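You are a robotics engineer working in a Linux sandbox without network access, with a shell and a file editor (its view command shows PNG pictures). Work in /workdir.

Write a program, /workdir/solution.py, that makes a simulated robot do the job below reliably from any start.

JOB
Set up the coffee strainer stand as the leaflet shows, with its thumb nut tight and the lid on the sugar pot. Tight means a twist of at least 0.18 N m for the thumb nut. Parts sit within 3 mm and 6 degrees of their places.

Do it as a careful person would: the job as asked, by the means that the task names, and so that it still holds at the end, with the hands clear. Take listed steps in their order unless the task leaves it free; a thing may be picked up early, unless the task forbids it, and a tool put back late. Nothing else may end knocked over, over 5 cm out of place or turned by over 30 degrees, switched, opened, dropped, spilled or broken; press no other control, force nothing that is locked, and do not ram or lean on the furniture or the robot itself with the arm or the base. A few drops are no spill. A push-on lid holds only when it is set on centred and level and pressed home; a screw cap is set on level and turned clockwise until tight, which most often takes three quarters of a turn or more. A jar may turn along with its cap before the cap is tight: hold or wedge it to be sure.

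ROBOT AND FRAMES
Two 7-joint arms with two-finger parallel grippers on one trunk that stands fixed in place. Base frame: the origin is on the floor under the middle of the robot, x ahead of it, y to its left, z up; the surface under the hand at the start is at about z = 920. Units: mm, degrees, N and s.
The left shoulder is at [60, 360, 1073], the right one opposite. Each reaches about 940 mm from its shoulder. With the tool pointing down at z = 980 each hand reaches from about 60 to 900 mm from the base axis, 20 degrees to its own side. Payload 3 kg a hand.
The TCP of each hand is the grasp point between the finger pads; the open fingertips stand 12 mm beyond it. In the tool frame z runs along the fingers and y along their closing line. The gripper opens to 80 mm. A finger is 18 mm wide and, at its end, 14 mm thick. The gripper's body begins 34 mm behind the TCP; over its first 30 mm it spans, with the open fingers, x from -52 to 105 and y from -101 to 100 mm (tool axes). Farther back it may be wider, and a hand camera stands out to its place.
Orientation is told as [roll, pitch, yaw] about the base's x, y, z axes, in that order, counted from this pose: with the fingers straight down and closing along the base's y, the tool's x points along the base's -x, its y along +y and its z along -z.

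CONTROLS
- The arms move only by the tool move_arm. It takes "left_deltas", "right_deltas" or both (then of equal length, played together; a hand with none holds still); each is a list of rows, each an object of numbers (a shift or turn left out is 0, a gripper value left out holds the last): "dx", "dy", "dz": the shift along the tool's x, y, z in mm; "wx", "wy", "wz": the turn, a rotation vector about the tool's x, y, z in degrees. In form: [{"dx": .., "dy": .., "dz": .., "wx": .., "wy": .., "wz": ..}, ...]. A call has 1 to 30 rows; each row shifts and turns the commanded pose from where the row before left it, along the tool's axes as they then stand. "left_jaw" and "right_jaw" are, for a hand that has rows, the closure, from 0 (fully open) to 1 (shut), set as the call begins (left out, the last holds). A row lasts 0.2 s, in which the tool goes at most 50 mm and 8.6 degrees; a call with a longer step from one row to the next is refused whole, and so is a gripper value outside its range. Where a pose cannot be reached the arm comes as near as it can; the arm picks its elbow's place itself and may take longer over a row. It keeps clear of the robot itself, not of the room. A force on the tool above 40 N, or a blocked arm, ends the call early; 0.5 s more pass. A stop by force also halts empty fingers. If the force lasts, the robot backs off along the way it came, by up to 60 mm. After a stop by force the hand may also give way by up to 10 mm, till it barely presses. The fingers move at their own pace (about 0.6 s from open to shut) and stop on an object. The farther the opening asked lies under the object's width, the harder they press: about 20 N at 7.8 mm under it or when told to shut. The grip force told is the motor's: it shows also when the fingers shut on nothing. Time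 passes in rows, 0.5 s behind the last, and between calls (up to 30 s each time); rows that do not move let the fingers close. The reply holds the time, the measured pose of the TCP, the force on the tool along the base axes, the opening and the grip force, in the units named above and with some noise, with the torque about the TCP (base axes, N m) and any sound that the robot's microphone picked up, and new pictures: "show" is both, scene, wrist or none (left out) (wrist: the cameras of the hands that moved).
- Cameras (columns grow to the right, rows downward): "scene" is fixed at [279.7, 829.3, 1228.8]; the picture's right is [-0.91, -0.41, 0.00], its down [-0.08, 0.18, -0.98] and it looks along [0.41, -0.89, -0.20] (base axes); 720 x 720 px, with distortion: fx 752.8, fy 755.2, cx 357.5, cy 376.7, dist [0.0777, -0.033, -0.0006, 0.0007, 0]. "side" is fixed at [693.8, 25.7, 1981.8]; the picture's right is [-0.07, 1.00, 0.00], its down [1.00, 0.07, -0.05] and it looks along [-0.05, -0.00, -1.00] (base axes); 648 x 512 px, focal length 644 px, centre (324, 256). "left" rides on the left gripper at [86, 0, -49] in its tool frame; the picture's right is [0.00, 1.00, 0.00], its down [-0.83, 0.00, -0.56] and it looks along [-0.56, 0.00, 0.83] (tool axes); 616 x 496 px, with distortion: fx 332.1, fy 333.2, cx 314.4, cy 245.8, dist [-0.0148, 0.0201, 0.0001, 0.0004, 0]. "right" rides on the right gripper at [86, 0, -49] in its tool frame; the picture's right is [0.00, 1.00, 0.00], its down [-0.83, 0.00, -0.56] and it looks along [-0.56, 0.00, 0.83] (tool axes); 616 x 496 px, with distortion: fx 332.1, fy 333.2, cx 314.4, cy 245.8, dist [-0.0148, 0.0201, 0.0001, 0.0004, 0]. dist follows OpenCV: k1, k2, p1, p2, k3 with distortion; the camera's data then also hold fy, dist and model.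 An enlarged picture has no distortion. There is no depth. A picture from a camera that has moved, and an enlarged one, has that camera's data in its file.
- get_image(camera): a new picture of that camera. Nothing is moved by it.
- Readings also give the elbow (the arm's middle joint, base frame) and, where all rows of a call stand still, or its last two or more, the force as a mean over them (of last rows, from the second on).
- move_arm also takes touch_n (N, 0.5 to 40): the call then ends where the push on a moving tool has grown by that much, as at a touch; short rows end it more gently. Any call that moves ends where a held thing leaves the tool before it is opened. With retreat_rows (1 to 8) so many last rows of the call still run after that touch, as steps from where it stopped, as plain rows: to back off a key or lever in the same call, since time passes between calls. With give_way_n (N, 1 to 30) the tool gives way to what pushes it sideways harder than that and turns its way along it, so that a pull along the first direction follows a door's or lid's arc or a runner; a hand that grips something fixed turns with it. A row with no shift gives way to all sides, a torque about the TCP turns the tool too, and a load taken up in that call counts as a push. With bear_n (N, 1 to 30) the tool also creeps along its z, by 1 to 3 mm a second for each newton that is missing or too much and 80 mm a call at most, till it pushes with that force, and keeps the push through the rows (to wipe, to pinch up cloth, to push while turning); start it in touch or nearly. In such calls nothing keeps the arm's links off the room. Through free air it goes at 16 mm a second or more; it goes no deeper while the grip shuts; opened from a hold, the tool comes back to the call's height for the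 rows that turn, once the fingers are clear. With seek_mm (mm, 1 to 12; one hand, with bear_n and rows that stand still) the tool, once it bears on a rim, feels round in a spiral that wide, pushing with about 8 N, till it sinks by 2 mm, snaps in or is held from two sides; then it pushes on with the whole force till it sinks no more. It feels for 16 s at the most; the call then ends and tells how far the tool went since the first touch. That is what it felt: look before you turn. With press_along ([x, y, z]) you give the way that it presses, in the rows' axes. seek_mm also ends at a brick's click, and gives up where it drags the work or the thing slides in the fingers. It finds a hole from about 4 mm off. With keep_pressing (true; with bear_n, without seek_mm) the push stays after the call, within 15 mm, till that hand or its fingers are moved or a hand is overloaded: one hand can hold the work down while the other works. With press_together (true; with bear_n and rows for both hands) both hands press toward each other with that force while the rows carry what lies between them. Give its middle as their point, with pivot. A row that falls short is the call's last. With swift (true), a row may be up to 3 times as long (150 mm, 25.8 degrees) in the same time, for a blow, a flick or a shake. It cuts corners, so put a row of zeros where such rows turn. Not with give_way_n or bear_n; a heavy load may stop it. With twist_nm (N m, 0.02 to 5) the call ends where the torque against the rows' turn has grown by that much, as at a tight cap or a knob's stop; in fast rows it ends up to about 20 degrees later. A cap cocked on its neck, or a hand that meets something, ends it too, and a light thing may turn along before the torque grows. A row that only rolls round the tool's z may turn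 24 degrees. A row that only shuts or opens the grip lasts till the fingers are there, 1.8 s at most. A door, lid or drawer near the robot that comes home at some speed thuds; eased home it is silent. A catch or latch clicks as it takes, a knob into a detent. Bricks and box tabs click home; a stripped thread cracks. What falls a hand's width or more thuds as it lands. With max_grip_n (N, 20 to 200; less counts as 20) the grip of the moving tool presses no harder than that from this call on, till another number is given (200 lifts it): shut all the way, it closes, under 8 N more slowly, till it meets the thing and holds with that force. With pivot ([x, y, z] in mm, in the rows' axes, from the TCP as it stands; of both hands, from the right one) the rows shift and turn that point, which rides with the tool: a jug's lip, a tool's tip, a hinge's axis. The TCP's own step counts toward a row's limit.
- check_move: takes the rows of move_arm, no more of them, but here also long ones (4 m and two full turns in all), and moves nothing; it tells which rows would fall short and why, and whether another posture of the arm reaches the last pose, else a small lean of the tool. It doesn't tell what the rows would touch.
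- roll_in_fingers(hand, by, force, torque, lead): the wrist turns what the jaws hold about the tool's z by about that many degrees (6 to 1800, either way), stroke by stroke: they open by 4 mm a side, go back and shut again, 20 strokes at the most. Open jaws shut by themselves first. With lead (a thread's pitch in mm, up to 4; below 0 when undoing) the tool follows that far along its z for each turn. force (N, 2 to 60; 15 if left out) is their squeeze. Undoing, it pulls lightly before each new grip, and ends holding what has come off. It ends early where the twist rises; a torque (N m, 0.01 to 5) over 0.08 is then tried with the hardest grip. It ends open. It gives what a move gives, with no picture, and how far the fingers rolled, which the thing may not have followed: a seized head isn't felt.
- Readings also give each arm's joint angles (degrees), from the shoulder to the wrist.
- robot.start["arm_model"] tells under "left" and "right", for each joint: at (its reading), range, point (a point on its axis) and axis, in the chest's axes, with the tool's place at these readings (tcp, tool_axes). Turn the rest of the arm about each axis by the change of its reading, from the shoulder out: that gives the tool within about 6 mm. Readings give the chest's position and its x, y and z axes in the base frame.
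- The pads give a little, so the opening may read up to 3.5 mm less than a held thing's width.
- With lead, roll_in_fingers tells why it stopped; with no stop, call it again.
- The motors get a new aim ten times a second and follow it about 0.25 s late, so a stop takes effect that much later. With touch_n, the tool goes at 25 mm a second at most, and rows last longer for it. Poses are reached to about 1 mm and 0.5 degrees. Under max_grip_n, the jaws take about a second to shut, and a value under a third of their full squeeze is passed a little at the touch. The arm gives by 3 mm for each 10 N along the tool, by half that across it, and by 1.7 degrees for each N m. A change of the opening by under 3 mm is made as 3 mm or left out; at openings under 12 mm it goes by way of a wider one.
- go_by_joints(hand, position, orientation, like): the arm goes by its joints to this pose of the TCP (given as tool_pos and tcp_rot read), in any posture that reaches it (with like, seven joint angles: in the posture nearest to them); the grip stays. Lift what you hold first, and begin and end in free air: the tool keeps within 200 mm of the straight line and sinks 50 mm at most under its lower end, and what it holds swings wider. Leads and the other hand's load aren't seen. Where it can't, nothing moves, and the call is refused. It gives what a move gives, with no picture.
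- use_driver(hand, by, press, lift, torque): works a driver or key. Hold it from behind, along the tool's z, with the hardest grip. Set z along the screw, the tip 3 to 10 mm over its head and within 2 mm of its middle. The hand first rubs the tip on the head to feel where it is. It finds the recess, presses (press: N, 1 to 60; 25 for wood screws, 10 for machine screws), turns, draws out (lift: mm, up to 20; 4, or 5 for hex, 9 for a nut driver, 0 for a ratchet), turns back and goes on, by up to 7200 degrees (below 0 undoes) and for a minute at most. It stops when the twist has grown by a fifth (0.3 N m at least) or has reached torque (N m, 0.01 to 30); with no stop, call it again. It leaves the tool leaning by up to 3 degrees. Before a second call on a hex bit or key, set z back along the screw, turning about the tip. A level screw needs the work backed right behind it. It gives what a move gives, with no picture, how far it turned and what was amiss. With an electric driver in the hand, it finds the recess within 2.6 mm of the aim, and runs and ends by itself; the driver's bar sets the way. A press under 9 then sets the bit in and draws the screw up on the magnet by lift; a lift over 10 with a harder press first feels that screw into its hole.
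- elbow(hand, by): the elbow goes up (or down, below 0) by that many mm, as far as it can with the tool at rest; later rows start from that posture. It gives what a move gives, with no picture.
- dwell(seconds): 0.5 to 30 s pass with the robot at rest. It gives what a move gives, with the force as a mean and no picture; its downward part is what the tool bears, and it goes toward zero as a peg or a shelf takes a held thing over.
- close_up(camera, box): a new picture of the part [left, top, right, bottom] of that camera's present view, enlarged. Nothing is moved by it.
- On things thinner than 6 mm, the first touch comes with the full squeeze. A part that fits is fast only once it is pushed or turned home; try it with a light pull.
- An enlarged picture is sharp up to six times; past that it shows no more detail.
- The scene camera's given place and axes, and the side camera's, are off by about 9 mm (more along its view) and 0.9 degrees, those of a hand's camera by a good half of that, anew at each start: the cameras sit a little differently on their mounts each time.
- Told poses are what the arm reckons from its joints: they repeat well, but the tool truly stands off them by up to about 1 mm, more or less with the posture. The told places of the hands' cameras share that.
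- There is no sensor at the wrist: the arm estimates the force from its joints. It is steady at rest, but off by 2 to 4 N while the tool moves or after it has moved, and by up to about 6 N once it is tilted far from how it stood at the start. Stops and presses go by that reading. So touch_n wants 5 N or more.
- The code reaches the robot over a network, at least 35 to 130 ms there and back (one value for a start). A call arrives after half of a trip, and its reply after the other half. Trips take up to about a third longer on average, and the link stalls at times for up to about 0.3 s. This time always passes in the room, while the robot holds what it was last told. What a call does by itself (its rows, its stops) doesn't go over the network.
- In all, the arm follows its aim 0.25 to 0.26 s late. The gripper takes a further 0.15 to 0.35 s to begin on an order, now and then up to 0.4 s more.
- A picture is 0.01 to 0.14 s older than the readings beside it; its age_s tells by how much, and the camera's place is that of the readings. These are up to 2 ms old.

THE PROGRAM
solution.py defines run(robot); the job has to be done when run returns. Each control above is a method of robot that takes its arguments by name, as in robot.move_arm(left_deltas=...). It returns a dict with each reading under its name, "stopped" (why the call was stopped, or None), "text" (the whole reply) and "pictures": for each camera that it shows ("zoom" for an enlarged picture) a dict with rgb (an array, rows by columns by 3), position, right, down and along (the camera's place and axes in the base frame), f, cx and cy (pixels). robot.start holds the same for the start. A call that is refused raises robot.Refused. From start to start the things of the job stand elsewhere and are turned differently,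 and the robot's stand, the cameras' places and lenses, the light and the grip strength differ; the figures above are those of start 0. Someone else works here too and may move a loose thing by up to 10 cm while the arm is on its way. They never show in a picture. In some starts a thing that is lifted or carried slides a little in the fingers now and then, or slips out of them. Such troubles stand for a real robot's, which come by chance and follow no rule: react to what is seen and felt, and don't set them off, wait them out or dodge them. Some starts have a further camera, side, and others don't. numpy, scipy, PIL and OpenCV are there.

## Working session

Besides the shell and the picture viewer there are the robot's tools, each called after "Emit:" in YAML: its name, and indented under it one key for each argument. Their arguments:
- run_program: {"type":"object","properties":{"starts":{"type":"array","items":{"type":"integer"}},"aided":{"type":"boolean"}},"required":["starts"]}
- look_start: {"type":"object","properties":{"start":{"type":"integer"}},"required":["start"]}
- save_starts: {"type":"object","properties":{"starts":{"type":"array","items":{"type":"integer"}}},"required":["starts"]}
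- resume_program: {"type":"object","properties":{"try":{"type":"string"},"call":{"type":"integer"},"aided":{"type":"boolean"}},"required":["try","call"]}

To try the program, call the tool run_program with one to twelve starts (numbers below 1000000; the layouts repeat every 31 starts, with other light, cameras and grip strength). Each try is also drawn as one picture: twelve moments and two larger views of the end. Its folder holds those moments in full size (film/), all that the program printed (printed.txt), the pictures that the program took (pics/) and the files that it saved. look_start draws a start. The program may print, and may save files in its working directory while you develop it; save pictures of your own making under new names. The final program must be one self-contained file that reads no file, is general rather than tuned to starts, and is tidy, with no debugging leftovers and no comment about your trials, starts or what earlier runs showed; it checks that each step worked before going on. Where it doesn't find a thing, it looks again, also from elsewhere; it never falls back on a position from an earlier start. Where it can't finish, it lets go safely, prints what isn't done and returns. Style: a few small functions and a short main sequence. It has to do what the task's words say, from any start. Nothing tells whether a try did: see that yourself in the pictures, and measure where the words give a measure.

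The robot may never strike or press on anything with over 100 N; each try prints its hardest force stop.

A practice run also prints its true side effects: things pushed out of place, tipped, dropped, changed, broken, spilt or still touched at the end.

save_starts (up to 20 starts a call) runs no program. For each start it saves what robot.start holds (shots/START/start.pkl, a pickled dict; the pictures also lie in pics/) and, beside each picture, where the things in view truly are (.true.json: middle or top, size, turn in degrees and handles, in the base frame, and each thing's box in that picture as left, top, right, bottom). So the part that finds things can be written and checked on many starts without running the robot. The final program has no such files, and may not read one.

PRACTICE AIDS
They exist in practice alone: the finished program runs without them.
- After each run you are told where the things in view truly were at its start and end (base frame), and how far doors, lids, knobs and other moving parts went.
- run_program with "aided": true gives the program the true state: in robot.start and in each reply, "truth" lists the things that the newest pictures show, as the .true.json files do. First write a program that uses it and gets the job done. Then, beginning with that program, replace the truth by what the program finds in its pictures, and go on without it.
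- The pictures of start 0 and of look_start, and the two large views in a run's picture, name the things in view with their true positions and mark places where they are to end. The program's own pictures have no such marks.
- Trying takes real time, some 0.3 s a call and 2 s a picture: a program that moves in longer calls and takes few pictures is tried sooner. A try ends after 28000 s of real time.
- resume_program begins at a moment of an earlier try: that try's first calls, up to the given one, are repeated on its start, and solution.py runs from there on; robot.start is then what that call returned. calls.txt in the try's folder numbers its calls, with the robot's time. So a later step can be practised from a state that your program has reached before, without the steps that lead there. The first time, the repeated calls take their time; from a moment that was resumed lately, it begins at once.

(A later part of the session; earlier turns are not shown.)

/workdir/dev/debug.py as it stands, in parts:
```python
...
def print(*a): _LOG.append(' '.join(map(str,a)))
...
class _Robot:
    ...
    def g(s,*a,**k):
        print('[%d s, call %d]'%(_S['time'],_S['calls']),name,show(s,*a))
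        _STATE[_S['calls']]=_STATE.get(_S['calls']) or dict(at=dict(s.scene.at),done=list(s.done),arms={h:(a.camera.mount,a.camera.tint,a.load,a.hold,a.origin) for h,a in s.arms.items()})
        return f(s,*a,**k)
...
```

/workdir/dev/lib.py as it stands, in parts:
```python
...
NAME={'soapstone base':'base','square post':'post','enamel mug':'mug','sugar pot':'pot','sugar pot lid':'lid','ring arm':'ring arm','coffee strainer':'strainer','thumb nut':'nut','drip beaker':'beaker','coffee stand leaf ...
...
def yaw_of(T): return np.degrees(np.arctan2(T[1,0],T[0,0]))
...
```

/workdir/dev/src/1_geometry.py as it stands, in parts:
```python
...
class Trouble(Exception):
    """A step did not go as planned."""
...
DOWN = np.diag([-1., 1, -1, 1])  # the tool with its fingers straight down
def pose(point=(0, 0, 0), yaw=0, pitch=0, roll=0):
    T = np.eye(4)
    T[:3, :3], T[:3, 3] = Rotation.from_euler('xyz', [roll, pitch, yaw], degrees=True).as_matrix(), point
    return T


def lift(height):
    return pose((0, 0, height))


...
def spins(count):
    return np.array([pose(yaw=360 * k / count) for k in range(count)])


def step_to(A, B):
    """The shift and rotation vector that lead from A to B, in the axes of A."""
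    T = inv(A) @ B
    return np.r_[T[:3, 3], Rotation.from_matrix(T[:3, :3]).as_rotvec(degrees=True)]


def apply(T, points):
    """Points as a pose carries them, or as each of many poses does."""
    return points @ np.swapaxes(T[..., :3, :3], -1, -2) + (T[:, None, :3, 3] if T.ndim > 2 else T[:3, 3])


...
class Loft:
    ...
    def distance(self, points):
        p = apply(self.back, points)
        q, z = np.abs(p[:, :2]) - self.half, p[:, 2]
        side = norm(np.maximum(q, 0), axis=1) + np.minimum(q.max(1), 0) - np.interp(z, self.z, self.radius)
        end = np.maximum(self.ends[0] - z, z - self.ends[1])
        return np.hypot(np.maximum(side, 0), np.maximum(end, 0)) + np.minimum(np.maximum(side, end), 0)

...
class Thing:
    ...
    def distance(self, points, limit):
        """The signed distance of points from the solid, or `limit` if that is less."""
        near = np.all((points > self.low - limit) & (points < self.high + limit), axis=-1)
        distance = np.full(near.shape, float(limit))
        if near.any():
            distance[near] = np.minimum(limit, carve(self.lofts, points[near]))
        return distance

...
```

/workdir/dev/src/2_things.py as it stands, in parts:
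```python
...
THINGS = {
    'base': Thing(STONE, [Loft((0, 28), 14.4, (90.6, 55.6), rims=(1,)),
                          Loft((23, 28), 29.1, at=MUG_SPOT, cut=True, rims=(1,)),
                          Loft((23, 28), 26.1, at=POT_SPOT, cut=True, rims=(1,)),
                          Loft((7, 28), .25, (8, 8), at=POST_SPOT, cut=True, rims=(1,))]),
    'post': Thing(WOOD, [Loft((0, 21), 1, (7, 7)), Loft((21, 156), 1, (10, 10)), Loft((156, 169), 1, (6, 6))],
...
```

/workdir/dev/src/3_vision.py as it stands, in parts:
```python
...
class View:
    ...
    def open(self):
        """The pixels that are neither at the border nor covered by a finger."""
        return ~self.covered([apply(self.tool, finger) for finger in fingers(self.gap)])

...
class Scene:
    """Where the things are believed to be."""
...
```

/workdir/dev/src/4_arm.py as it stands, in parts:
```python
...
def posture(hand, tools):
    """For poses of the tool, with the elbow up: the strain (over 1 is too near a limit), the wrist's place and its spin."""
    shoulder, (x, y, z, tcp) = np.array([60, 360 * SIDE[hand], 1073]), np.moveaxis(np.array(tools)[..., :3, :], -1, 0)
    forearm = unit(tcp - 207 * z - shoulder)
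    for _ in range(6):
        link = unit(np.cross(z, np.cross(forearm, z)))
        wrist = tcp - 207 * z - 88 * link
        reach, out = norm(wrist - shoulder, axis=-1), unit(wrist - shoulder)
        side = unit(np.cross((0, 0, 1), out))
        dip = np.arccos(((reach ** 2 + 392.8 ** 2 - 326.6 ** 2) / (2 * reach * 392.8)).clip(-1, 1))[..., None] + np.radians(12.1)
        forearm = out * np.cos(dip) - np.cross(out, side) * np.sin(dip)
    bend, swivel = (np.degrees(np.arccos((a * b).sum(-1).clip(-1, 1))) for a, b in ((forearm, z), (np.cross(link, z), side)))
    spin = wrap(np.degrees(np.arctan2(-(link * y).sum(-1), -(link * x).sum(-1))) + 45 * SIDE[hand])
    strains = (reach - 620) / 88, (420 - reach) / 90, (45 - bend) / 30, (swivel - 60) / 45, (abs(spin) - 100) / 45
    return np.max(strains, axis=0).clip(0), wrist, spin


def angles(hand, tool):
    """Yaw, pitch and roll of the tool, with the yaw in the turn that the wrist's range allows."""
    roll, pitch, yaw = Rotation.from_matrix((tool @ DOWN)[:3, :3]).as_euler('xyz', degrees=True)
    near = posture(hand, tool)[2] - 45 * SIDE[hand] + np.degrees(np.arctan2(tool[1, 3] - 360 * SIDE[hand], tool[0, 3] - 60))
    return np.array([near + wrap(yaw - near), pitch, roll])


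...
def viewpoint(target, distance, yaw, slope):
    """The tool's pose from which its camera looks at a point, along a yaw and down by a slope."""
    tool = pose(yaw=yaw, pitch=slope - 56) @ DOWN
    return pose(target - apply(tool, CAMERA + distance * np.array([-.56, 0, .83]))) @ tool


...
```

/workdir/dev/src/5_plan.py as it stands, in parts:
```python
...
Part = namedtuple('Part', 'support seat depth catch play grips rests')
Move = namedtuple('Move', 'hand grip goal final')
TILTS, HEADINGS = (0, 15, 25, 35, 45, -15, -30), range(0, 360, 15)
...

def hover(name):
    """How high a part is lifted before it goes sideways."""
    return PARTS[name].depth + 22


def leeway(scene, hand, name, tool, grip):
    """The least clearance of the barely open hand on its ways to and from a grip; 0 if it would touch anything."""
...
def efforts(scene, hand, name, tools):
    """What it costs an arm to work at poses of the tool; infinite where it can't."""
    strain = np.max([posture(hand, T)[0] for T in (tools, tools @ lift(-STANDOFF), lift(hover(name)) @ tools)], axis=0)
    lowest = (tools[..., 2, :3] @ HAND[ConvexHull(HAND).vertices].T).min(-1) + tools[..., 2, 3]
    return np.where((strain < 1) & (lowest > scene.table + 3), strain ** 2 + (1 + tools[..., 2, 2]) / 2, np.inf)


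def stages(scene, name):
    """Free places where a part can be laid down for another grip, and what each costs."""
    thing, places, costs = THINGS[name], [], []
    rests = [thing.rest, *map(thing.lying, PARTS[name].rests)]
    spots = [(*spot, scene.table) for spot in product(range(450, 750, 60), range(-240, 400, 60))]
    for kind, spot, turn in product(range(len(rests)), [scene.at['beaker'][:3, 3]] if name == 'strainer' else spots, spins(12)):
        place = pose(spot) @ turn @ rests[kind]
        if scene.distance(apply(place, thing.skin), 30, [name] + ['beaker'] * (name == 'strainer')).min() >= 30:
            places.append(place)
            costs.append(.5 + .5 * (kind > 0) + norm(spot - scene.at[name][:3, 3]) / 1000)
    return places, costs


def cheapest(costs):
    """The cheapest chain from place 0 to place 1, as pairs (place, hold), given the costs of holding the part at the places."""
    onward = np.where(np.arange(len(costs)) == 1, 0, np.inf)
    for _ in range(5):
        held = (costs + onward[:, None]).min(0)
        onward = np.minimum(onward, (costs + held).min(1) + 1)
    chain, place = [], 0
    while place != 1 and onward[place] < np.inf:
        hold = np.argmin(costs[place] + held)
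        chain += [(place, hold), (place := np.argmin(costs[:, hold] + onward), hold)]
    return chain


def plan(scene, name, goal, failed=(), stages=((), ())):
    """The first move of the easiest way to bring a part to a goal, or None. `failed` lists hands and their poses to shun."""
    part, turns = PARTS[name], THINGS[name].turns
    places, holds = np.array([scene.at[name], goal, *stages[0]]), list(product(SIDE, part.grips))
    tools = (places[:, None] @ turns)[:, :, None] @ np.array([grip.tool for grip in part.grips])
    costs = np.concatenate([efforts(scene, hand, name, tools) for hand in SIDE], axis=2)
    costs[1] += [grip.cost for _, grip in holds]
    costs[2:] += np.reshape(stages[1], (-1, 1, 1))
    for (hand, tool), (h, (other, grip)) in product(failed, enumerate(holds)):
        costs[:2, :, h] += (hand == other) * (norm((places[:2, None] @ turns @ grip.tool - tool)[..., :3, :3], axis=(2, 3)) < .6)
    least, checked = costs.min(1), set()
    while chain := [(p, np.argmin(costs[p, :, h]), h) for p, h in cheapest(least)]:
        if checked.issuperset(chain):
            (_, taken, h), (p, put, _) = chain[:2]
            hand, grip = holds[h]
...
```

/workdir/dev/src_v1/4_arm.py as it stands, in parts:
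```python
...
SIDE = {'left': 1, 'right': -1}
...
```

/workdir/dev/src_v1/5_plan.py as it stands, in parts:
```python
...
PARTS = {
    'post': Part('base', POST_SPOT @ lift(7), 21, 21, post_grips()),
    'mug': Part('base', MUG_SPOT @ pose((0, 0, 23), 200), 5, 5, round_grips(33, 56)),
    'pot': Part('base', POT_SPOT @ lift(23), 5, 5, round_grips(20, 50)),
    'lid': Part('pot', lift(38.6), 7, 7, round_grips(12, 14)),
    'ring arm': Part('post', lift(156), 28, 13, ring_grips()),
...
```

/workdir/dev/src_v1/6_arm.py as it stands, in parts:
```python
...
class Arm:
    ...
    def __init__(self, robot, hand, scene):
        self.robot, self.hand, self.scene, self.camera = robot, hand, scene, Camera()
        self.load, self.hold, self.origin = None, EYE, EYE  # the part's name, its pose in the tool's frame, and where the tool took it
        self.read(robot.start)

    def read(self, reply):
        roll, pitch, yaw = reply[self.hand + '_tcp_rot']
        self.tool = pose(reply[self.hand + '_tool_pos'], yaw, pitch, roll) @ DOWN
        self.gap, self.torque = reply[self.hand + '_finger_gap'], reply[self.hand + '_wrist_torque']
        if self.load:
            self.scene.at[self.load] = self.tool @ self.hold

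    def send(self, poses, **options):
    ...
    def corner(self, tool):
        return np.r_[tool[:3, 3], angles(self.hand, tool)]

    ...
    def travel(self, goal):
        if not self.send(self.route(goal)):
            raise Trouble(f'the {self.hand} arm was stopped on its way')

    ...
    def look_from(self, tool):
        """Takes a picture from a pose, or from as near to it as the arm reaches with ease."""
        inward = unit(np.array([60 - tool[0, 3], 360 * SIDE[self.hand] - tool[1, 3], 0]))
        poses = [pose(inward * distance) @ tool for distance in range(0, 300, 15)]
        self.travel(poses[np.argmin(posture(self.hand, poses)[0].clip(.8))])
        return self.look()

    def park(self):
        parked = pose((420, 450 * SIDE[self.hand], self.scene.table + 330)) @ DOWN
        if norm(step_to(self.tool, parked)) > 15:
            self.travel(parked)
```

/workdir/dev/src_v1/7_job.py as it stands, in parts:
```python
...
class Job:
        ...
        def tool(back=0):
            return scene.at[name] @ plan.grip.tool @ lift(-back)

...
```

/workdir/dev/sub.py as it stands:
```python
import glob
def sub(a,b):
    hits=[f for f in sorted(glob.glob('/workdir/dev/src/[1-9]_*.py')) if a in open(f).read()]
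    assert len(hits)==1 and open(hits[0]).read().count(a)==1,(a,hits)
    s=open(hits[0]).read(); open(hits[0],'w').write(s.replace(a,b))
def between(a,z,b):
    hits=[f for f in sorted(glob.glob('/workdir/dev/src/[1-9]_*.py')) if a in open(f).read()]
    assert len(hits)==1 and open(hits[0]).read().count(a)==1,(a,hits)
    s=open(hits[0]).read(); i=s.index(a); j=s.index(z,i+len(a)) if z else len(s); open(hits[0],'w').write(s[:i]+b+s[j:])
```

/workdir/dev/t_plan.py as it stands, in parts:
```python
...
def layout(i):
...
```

```bash
cd /workdir; cat > dev/t1.py <<'E'
__name__='x'; exec(open('/workdir/dev/t_plan.py').read())
for i in (16,28,8):
    L=layout(i); print(i,{n:np.r_[T[:2,3],yaw_of(T@inv(THINGS[n].rest))].round().tolist() for n,T in L.items()})
    print([ (os.path.basename(f),[NAME.get(t['name']) for t in json.load(open(f))['things']].count('leaflet')) for f in glob.glob(f'/workdir/shots/{i}/pics/*.true.json')])
sc=Scene(); sc.at.update(layout(28)); n='post'; g=sc.at['base']@PARTS[n].seat
for hand in SIDE:
  for k,t in enumerate(THINGS[n].turns):
    print(hand,k,[ (round(float(max(posture(hand,T)[0] for T in (tool,tool@lift(-75),lift(43)@tool))),2),round(float(leeway(sc,hand,n,tool,gr)))) for gr in PARTS[n].grips[:9:3] for tool in [g@t@gr.tool]], angles(hand,tool).round())
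E
python3 dev/t1.py; ls shots/16/pics shots/28/pics; rm -f dev/m.png; python3 -c "
import cv2,numpy as np
a=[cv2.resize(cv2.imread(f'shots/{i}/pics/000_scene.png')[200:650],None,fx=.7,fy=.7) for i in (16,28)]
cv2.imwrite('dev/m.png',np.hstack(a))"
```

```text
16 {'base': [684.0, 32.0, -90.0], 'post': [547.0, 43.0, -80.0], 'mug': [490.0, 223.0, 64.0], 'pot': [411.0, -47.0, 137.0], 'lid': [491.0, -75.0, -176.0], 'ring arm': [646.0, 220.0, 164.0], 'strainer': [675.0, -203.0, -83.0], 'nut': [793.0, 105.0, 75.0], 'beaker': [675.0, -203.0, -123.0], 'leaflet': [849.0, 129.0, -93.0]}
[('000_side.true.json', 1), ('000_scene.true.json', 1), ('000_right.true.json', 1), ('000_left.true.json', 1)]
28 {'base': [808.0, 131.0, -97.0], 'post': [687.0, 181.0, -89.0], 'mug': [689.0, 320.0, 70.0], 'pot': [711.0, -188.0, 144.0], 'lid': [608.0, -129.0, -98.0], 'ring arm': [863.0, 307.0, -171.0], 'strainer': [846.0, -88.0, -68.0], 'nut': [557.0, 284.0, 164.0], 'leaflet': [942.0, 115.0, -97.0], 'beaker': [846.0, -88.0, -68.0]}
[('000_side.true.json', 0), ('000_scene.true.json', 0), ('000_right.true.json', 0), ('000_left.true.json', 0)]
8 {'base': [817.0, 119.0, -91.0], 'post': [712.0, 190.0, -101.0], 'mug': [619.0, 291.0, -36.0], 'pot': [574.0, 174.0, -152.0], 'lid': [758.0, -227.0, -136.0], 'ring arm': [865.0, 332.0, -163.0], 'strainer': [768.0, -55.0, -77.0], 'nut': [623.0, 50.0, 122.0], 'beaker': [769.0, -55.0, -117.0], 'leaflet': [954.0, 110.0, -88.0]}
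[('000_side.true.json', 0), ('000_scene.true.json', 0), ('000_right.true.json', 0), ('000_left.true.json', 0)]
shots/16/pics:
000_left.json
000_left.png
000_left.true.json
000_right.json
000_right.png
000_right.true.json
000_scene.json
000_scene.png
000_scene.true.json
000_side.json
000_side.png
000_side.true.json

shots/28/pics:
000_left.json
000_left.png
000_left.true.json
000_right.json
000_right.png
000_right.true.json
000_scene.json
000_scene.png
000_scene.true.json
000_side.json
000_side.png
000_side.true.jsonTraceback (most recent call last):
  File "/workdir/dev/t1.py", line 8, in <module>
    print(hand,k,[ (round(float(max(posture(hand,T)[0] for T in (tool,tool@lift(-75),lift(43)@tool))),2),round(float(leeway(sc,hand,n,tool,gr)))) for gr in PARTS[n].grips[:9:3] for tool in [g@t@gr.tool]], angles(hand,tool).round())
                                                                                                                                                                                                                         ^^^^
NameError: name 'tool' is not defined. Did you mean: 'bool'?
```

View /workdir/dev/m.png

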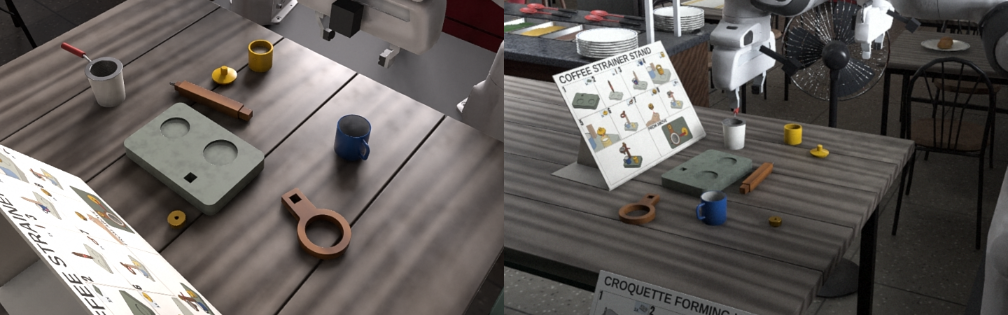

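```bash
cd /workdir; cat > dev/t1.py <<'E'
__name__='x'; exec(open('/workdir/dev/t_plan.py').read())
def st(hand,tool,h): return round(float(max(posture(hand,T)[0] for T in (tool,tool@lift(-75),lift(h)@tool))),2)
for i in (28,8):
 sc=Scene(); sc.at.update(layout(i)); n='post'; g=sc.at['base']@PARTS[n].seat
 for hand in SIDE:
  for k,t in enumerate(THINGS[n].turns):
    G=PARTS[n].grips[:9:3]; tool=g@t@G[0].tool
    print(i,hand,k,[ (st(hand,g@t@gr.tool,43),round(float(leeway(sc,hand,n,g@t@gr.tool,gr)))) for gr in G], angles(hand,tool).round(), norm(posture(hand,tool)[1]-(60,360*SIDE[hand],1073)).round())
sc=Scene(); sc.at.update(layout(16))
for stage in range(2):
  n='nut'; ok=[]
  for hand in SIDE:
    for t in THINGS[n].turns:
        for gr in PARTS[n].grips:
            tool=sc.at[n]@t@gr.tool
            if st(hand,tool,30)<1.3 and (l:=leeway(sc,hand,n,tool,gr))>0: ok.append((hand[0],*angles(hand,tool).round()[:2].astype(int).tolist(),st(hand,tool,30),round(float(l))))
  print(len(ok),sorted(ok,key=lambda o:o[3])[:8])
  for n in list(PARTS)[:5]: sc.at[n]=sc.at[PARTS[n].support]@PARTS[n].seat
E
python3 dev/t1.py
```

```text
28 left 0 [(1.54, 30), (1.53, 30), (1.52, 30)] [-97. -45.   0.] 740.0
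28 left 1 [(1.16, 30), (1.18, 30), (2.29, 16)] [ -7. -45.  -0.] 615.0
28 left 2 [(2.11, 30), (2.15, 30), (2.21, 16)] [ 83. -45.   0.] 778.0
28 left 3 [(4.21, 0), (4.43, 0), (4.81, 0)] [-187.  -45.    0.] 928.0
28 right 0 [(4.84, 30), (4.98, 30), (5.23, 30)] [-97. -45.   0.] 998.0
28 right 1 [(1.79, 30), (1.7, 30), (1.56, 16)] [ -7. -45.  -0.] 773.0
28 right 2 [(1.98, 30), (1.9, 30), (1.77, 16)] [ 83. -45.   0.] 789.0
28 right 3 [(5.13, 0), (5.29, 0), (5.58, 0)] [173. -45.   0.] 1018.0
8 left 0 [(1.34, 30), (1.31, 30), (1.26, 30)] [-91. -45.   0.] 729.0
8 left 1 [(1.0, 30), (1.07, 30), (1.66, 16)] [ -1. -45.   0.] 626.0
8 left 2 [(2.45, 30), (2.51, 30), (2.61, 16)] [ 89. -45.  -0.] 803.0
8 left 3 [(4.24, 0), (4.45, 0), (4.82, 0)] [-181.  -45.    0.] 931.0
8 right 0 [(4.63, 30), (4.75, 30), (4.96, 30)] [-91. -45.   0.] 983.0
8 right 1 [(1.69, 30), (1.6, 30), (1.45, 16)] [ -1. -45.   0.] 764.0
8 right 2 [(2.14, 30), (2.07, 30), (1.95, 16)] [ 89. -45.  -0.] 803.0
8 right 3 [(5.3, 0), (5.48, 0), (5.8, 0)] [179. -45.   0.] 1031.0
33 [('l', -15, -15, 0.23, 6), ('l', -150, 25, 0.24, 6), ('l', -30, -15, 0.24, 8), ('l', -180, 15, 0.27, 19), ('l', 0, -15, 0.27, 6), ('l', -45, -15, 0.3, 2), ('l', -165, 25, 0.31, 10), ('l', -165, 15, 0.34, 17)]
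0 []
```

```bash
cd /workdir; PYTHONPATH=dev python3 - <<'E'
from sub import *
sub("(45 - bend) / 30,","(45 - bend) / 38,")
sub("strain ** 2 + (1 + tools[..., 2, 2]) / 2, np.inf)","strain ** 2 + strain ** 6 + (1 + tools[..., 2, 2]) / 2, np.inf)")
sub("Move = namedtuple('Move', 'hand grip goal final')","Move = namedtuple('Move', 'hand grip goal final cost')")
between("def stages(scene, name):",None,'''def stages(scene, name):
    """Free places where a part can be laid down for another grip, each with its cost; the cheapest come first."""
    thing, found = THINGS[name], []
    rests = [thing.rest, *map(thing.lying, PARTS[name].rests)]
    spots = [(*spot, scene.table) for spot in product(range(450, 750, 60), range(-240, 400, 60))]
    for kind, spot, turn in product(range(len(rests)), [scene.at['beaker'][:3, 3]] if name == 'strainer' else spots, spins(12)):
        place = pose(spot) @ turn @ rests[kind]
        if scene.distance(apply(place, thing.skin), 30, [name] + ['beaker'] * (name == 'strainer')).min() >= 30:
            found.append((place, .3 + .5 * (kind > 0) + norm(spot - scene.at[name][:3, 3]) / 1000))
    return sorted(found, key=lambda stage: stage[1])


def cheapest(costs):
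    """The cheapest chain from place 0 to place 1, as pairs (place, hold), given the costs of holding the part at the places."""
    onward = np.where(np.arange(len(costs)) == 1, 0, np.inf)
    for _ in range(5):
        held = (costs + onward[:, None]).min(0)
        onward = np.minimum(onward, (costs + held).min(1) + 1)
    chain, place = [], 0
    while place != 1 and onward[place] < np.inf:
        hold = np.argmin(costs[place] + held)
        chain += [(place, hold), (place := np.argmin(costs[:, hold] + onward), hold)]
    return chain


def first_move(scene, name, goal, failed=(), stops=()):
    """The first move of the easiest way to a goal, or None. `failed` lists hands and poses that led to trouble."""
    grips, turns = PARTS[name].grips, THINGS[name].turns
    places, holds = np.array([scene.at[name], goal, *(place for place, _ in stops)]), list(product(SIDE, grips))
    tools = (places[:, None] @ turns)[:, :, None] @ np.array([grip.tool for grip in grips])
    costs = np.concatenate([efforts(scene, hand, name, tools) +
                            sum(norm((tools - tool)[..., :3, :3], axis=(3, 4)) < .6 for other, tool in failed if other == hand)
                            for hand in SIDE], axis=2)
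    costs[1] += [grip.cost for _, grip in holds]
    costs[2:] += np.reshape([cost for _, cost in stops], (-1, 1, 1))
    least, checked = costs.min(1), set()
    while chain := [(p, np.argmin(costs[p, :, h]), h) for p, h in cheapest(least)]:
        if checked.issuperset(chain):
            (_, taken, h), (p, put, _) = chain[:2]
            hand, grip = holds[h]
            return Move(hand, grip._replace(tool=turns[taken] @ grip.tool), places[p] @ turns[put] @ inv(turns[taken]),
                        p == 1, sum(costs[link] for link in chain))
        for p, t, h in set(chain) - checked:  # what stands near the hand is reckoned only for chains that come into question
            hand, grip = holds[h]
            room = leeway(scene, hand, name, places[p] @ turns[t] @ grip.tool, grip)
            costs[p, t, h] += max(0, 3 / room - .2) if room else np.inf
            least[p, h] = costs[p, :, h].min()
        checked.update(chain)


def plan(scene, name, failed=()):
    """The next move of a part: to its seat, or else to a place from which it is easier to bring there."""
    move = first_move(scene, name, seat(scene, name), failed)
    return move if move and move.cost < 5 else first_move(scene, name, seat(scene, name), failed, stages(scene, name))


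''')
sub('''def hover(name):''','''def seat(scene, name):
    return scene.at[PARTS[name].support] @ PARTS[name].seat


def hover(name):''')
# ---- arm
sub('''        self.read(robot.start)

''','''        self.read(robot.start)
        self.easy_joints = self.joints

''')
sub('''        if self.load:
            self.scene.at[self.load] = self.tool @ self.hold
''','''        self.joints = reply[self.hand + '_joint angles']
        if self.load and (self.gap < 4 or 'left the tool' in reply['text']):
            name, self.load = self.load, None
            del self.scene.at[name]
            raise Trouble(f'the {name} has slipped out of the fingers')
        if self.load:
            self.scene.at[self.load] = self.tool @ self.hold
''')
sub('''    def park(self):
        parked = pose((420, 450 * SIDE[self.hand], self.scene.table + 330)) @ DOWN
        if norm(step_to(self.tool, parked)) > 15:
            self.travel(parked)
''','''    def viewpoints(self, target, distance):
        """Easy poses from which the camera has a free line of sight toward a place."""
        tools = [viewpoint(target, distance, yaw, slope) for yaw, slope in product(range(0, 360, 20), (42, 56, 72))]
        return [tool for tool in tools if posture(self.hand, tool)[0] < .8 and self.room(tool) > 25 and
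                self.scene.distance(np.linspace(apply(tool, CAMERA), target, 30)[:18], 10).min() >= 10]

    def look_round(self, tools, count):
        """Takes pictures from those of the poses that lie farthest apart."""
        eyes = np.array([apply(tool, CAMERA) for tool in tools])
        chosen = [np.argmax(norm(eyes - eyes.mean(0), axis=1))]
        while len(chosen) < count:
            chosen.append(np.argmax(norm(eyes[:, None] - eyes[chosen], axis=2).min(1)))
        tools = sorted((tools[k] for k in chosen), key=lambda tool: angles(self.hand, tool)[0])
        ends = [norm(self.corner(tool) - self.corner(self.tool)) for tool in (tools[0], tools[-1])]
        return [self.look_from(tool) for tool in (tools if ends[0] < ends[1] else tools[::-1])]

    def park(self):
        """Goes out of the way, and unwinds the shoulder if it has wound up."""
        place = [420, 450 * SIDE[self.hand], self.scene.table + 340]
        if norm(step_to(self.tool, pose(place) @ DOWN)) > 15:
            self.travel(pose(place) @ DOWN)
        if abs(self.joints[2]) > 70:
            with suppress(self.robot.Refused):
                self.read(self.robot.go_by_joints(hand=self.hand, position=place, orientation=[0, 0, 0], like=self.easy_joints))
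''')
E
grep -n "the job" dev/src/*.py; tail -12 dev/src/6_arm.py; head -8 dev/src/7_job.py
```

```text
dev/src/2_things.py:1:# ---------------------------------------------------------------- the things of the job
dev/src/7_job.py:1:# ---------------------------------------------------------------- the job
        return [self.look_from(tool) for tool in (tools if ends[0] < ends[1] else tools[::-1])]

    def park(self):
        """Goes out of the way, and unwinds the shoulder if it has wound up."""
        place = [420, 450 * SIDE[self.hand], self.scene.table + 340]
        if norm(step_to(self.tool, pose(place) @ DOWN)) > 15:
            self.travel(pose(place) @ DOWN)
        if abs(self.joints[2]) > 70:
            with suppress(self.robot.Refused):
                self.read(self.robot.go_by_joints(hand=self.hand, position=place, orientation=[0, 0, 0], like=self.easy_joints))


# ---------------------------------------------------------------- the job

OVERVIEWS = (580, 200, 0, 72), (700, 170, -160, 88)  # aim of the left camera in x and y, its yaw and slope; the right mirrors it
SPARE_VIEWS = (780, 330, -90, 70), (450, 250, -90, 80), (520, 0, -30, 60)
BASE_VIEWS = (20, 0, 230, -180, 85), (-30, 0, 230, -90, 55), (0, 40, 300, 45, 60), (0, 0, 240, 0, 45)
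PITCH, THREAD = 1, 6  # the nut's lead, and how far it runs down the stud
```

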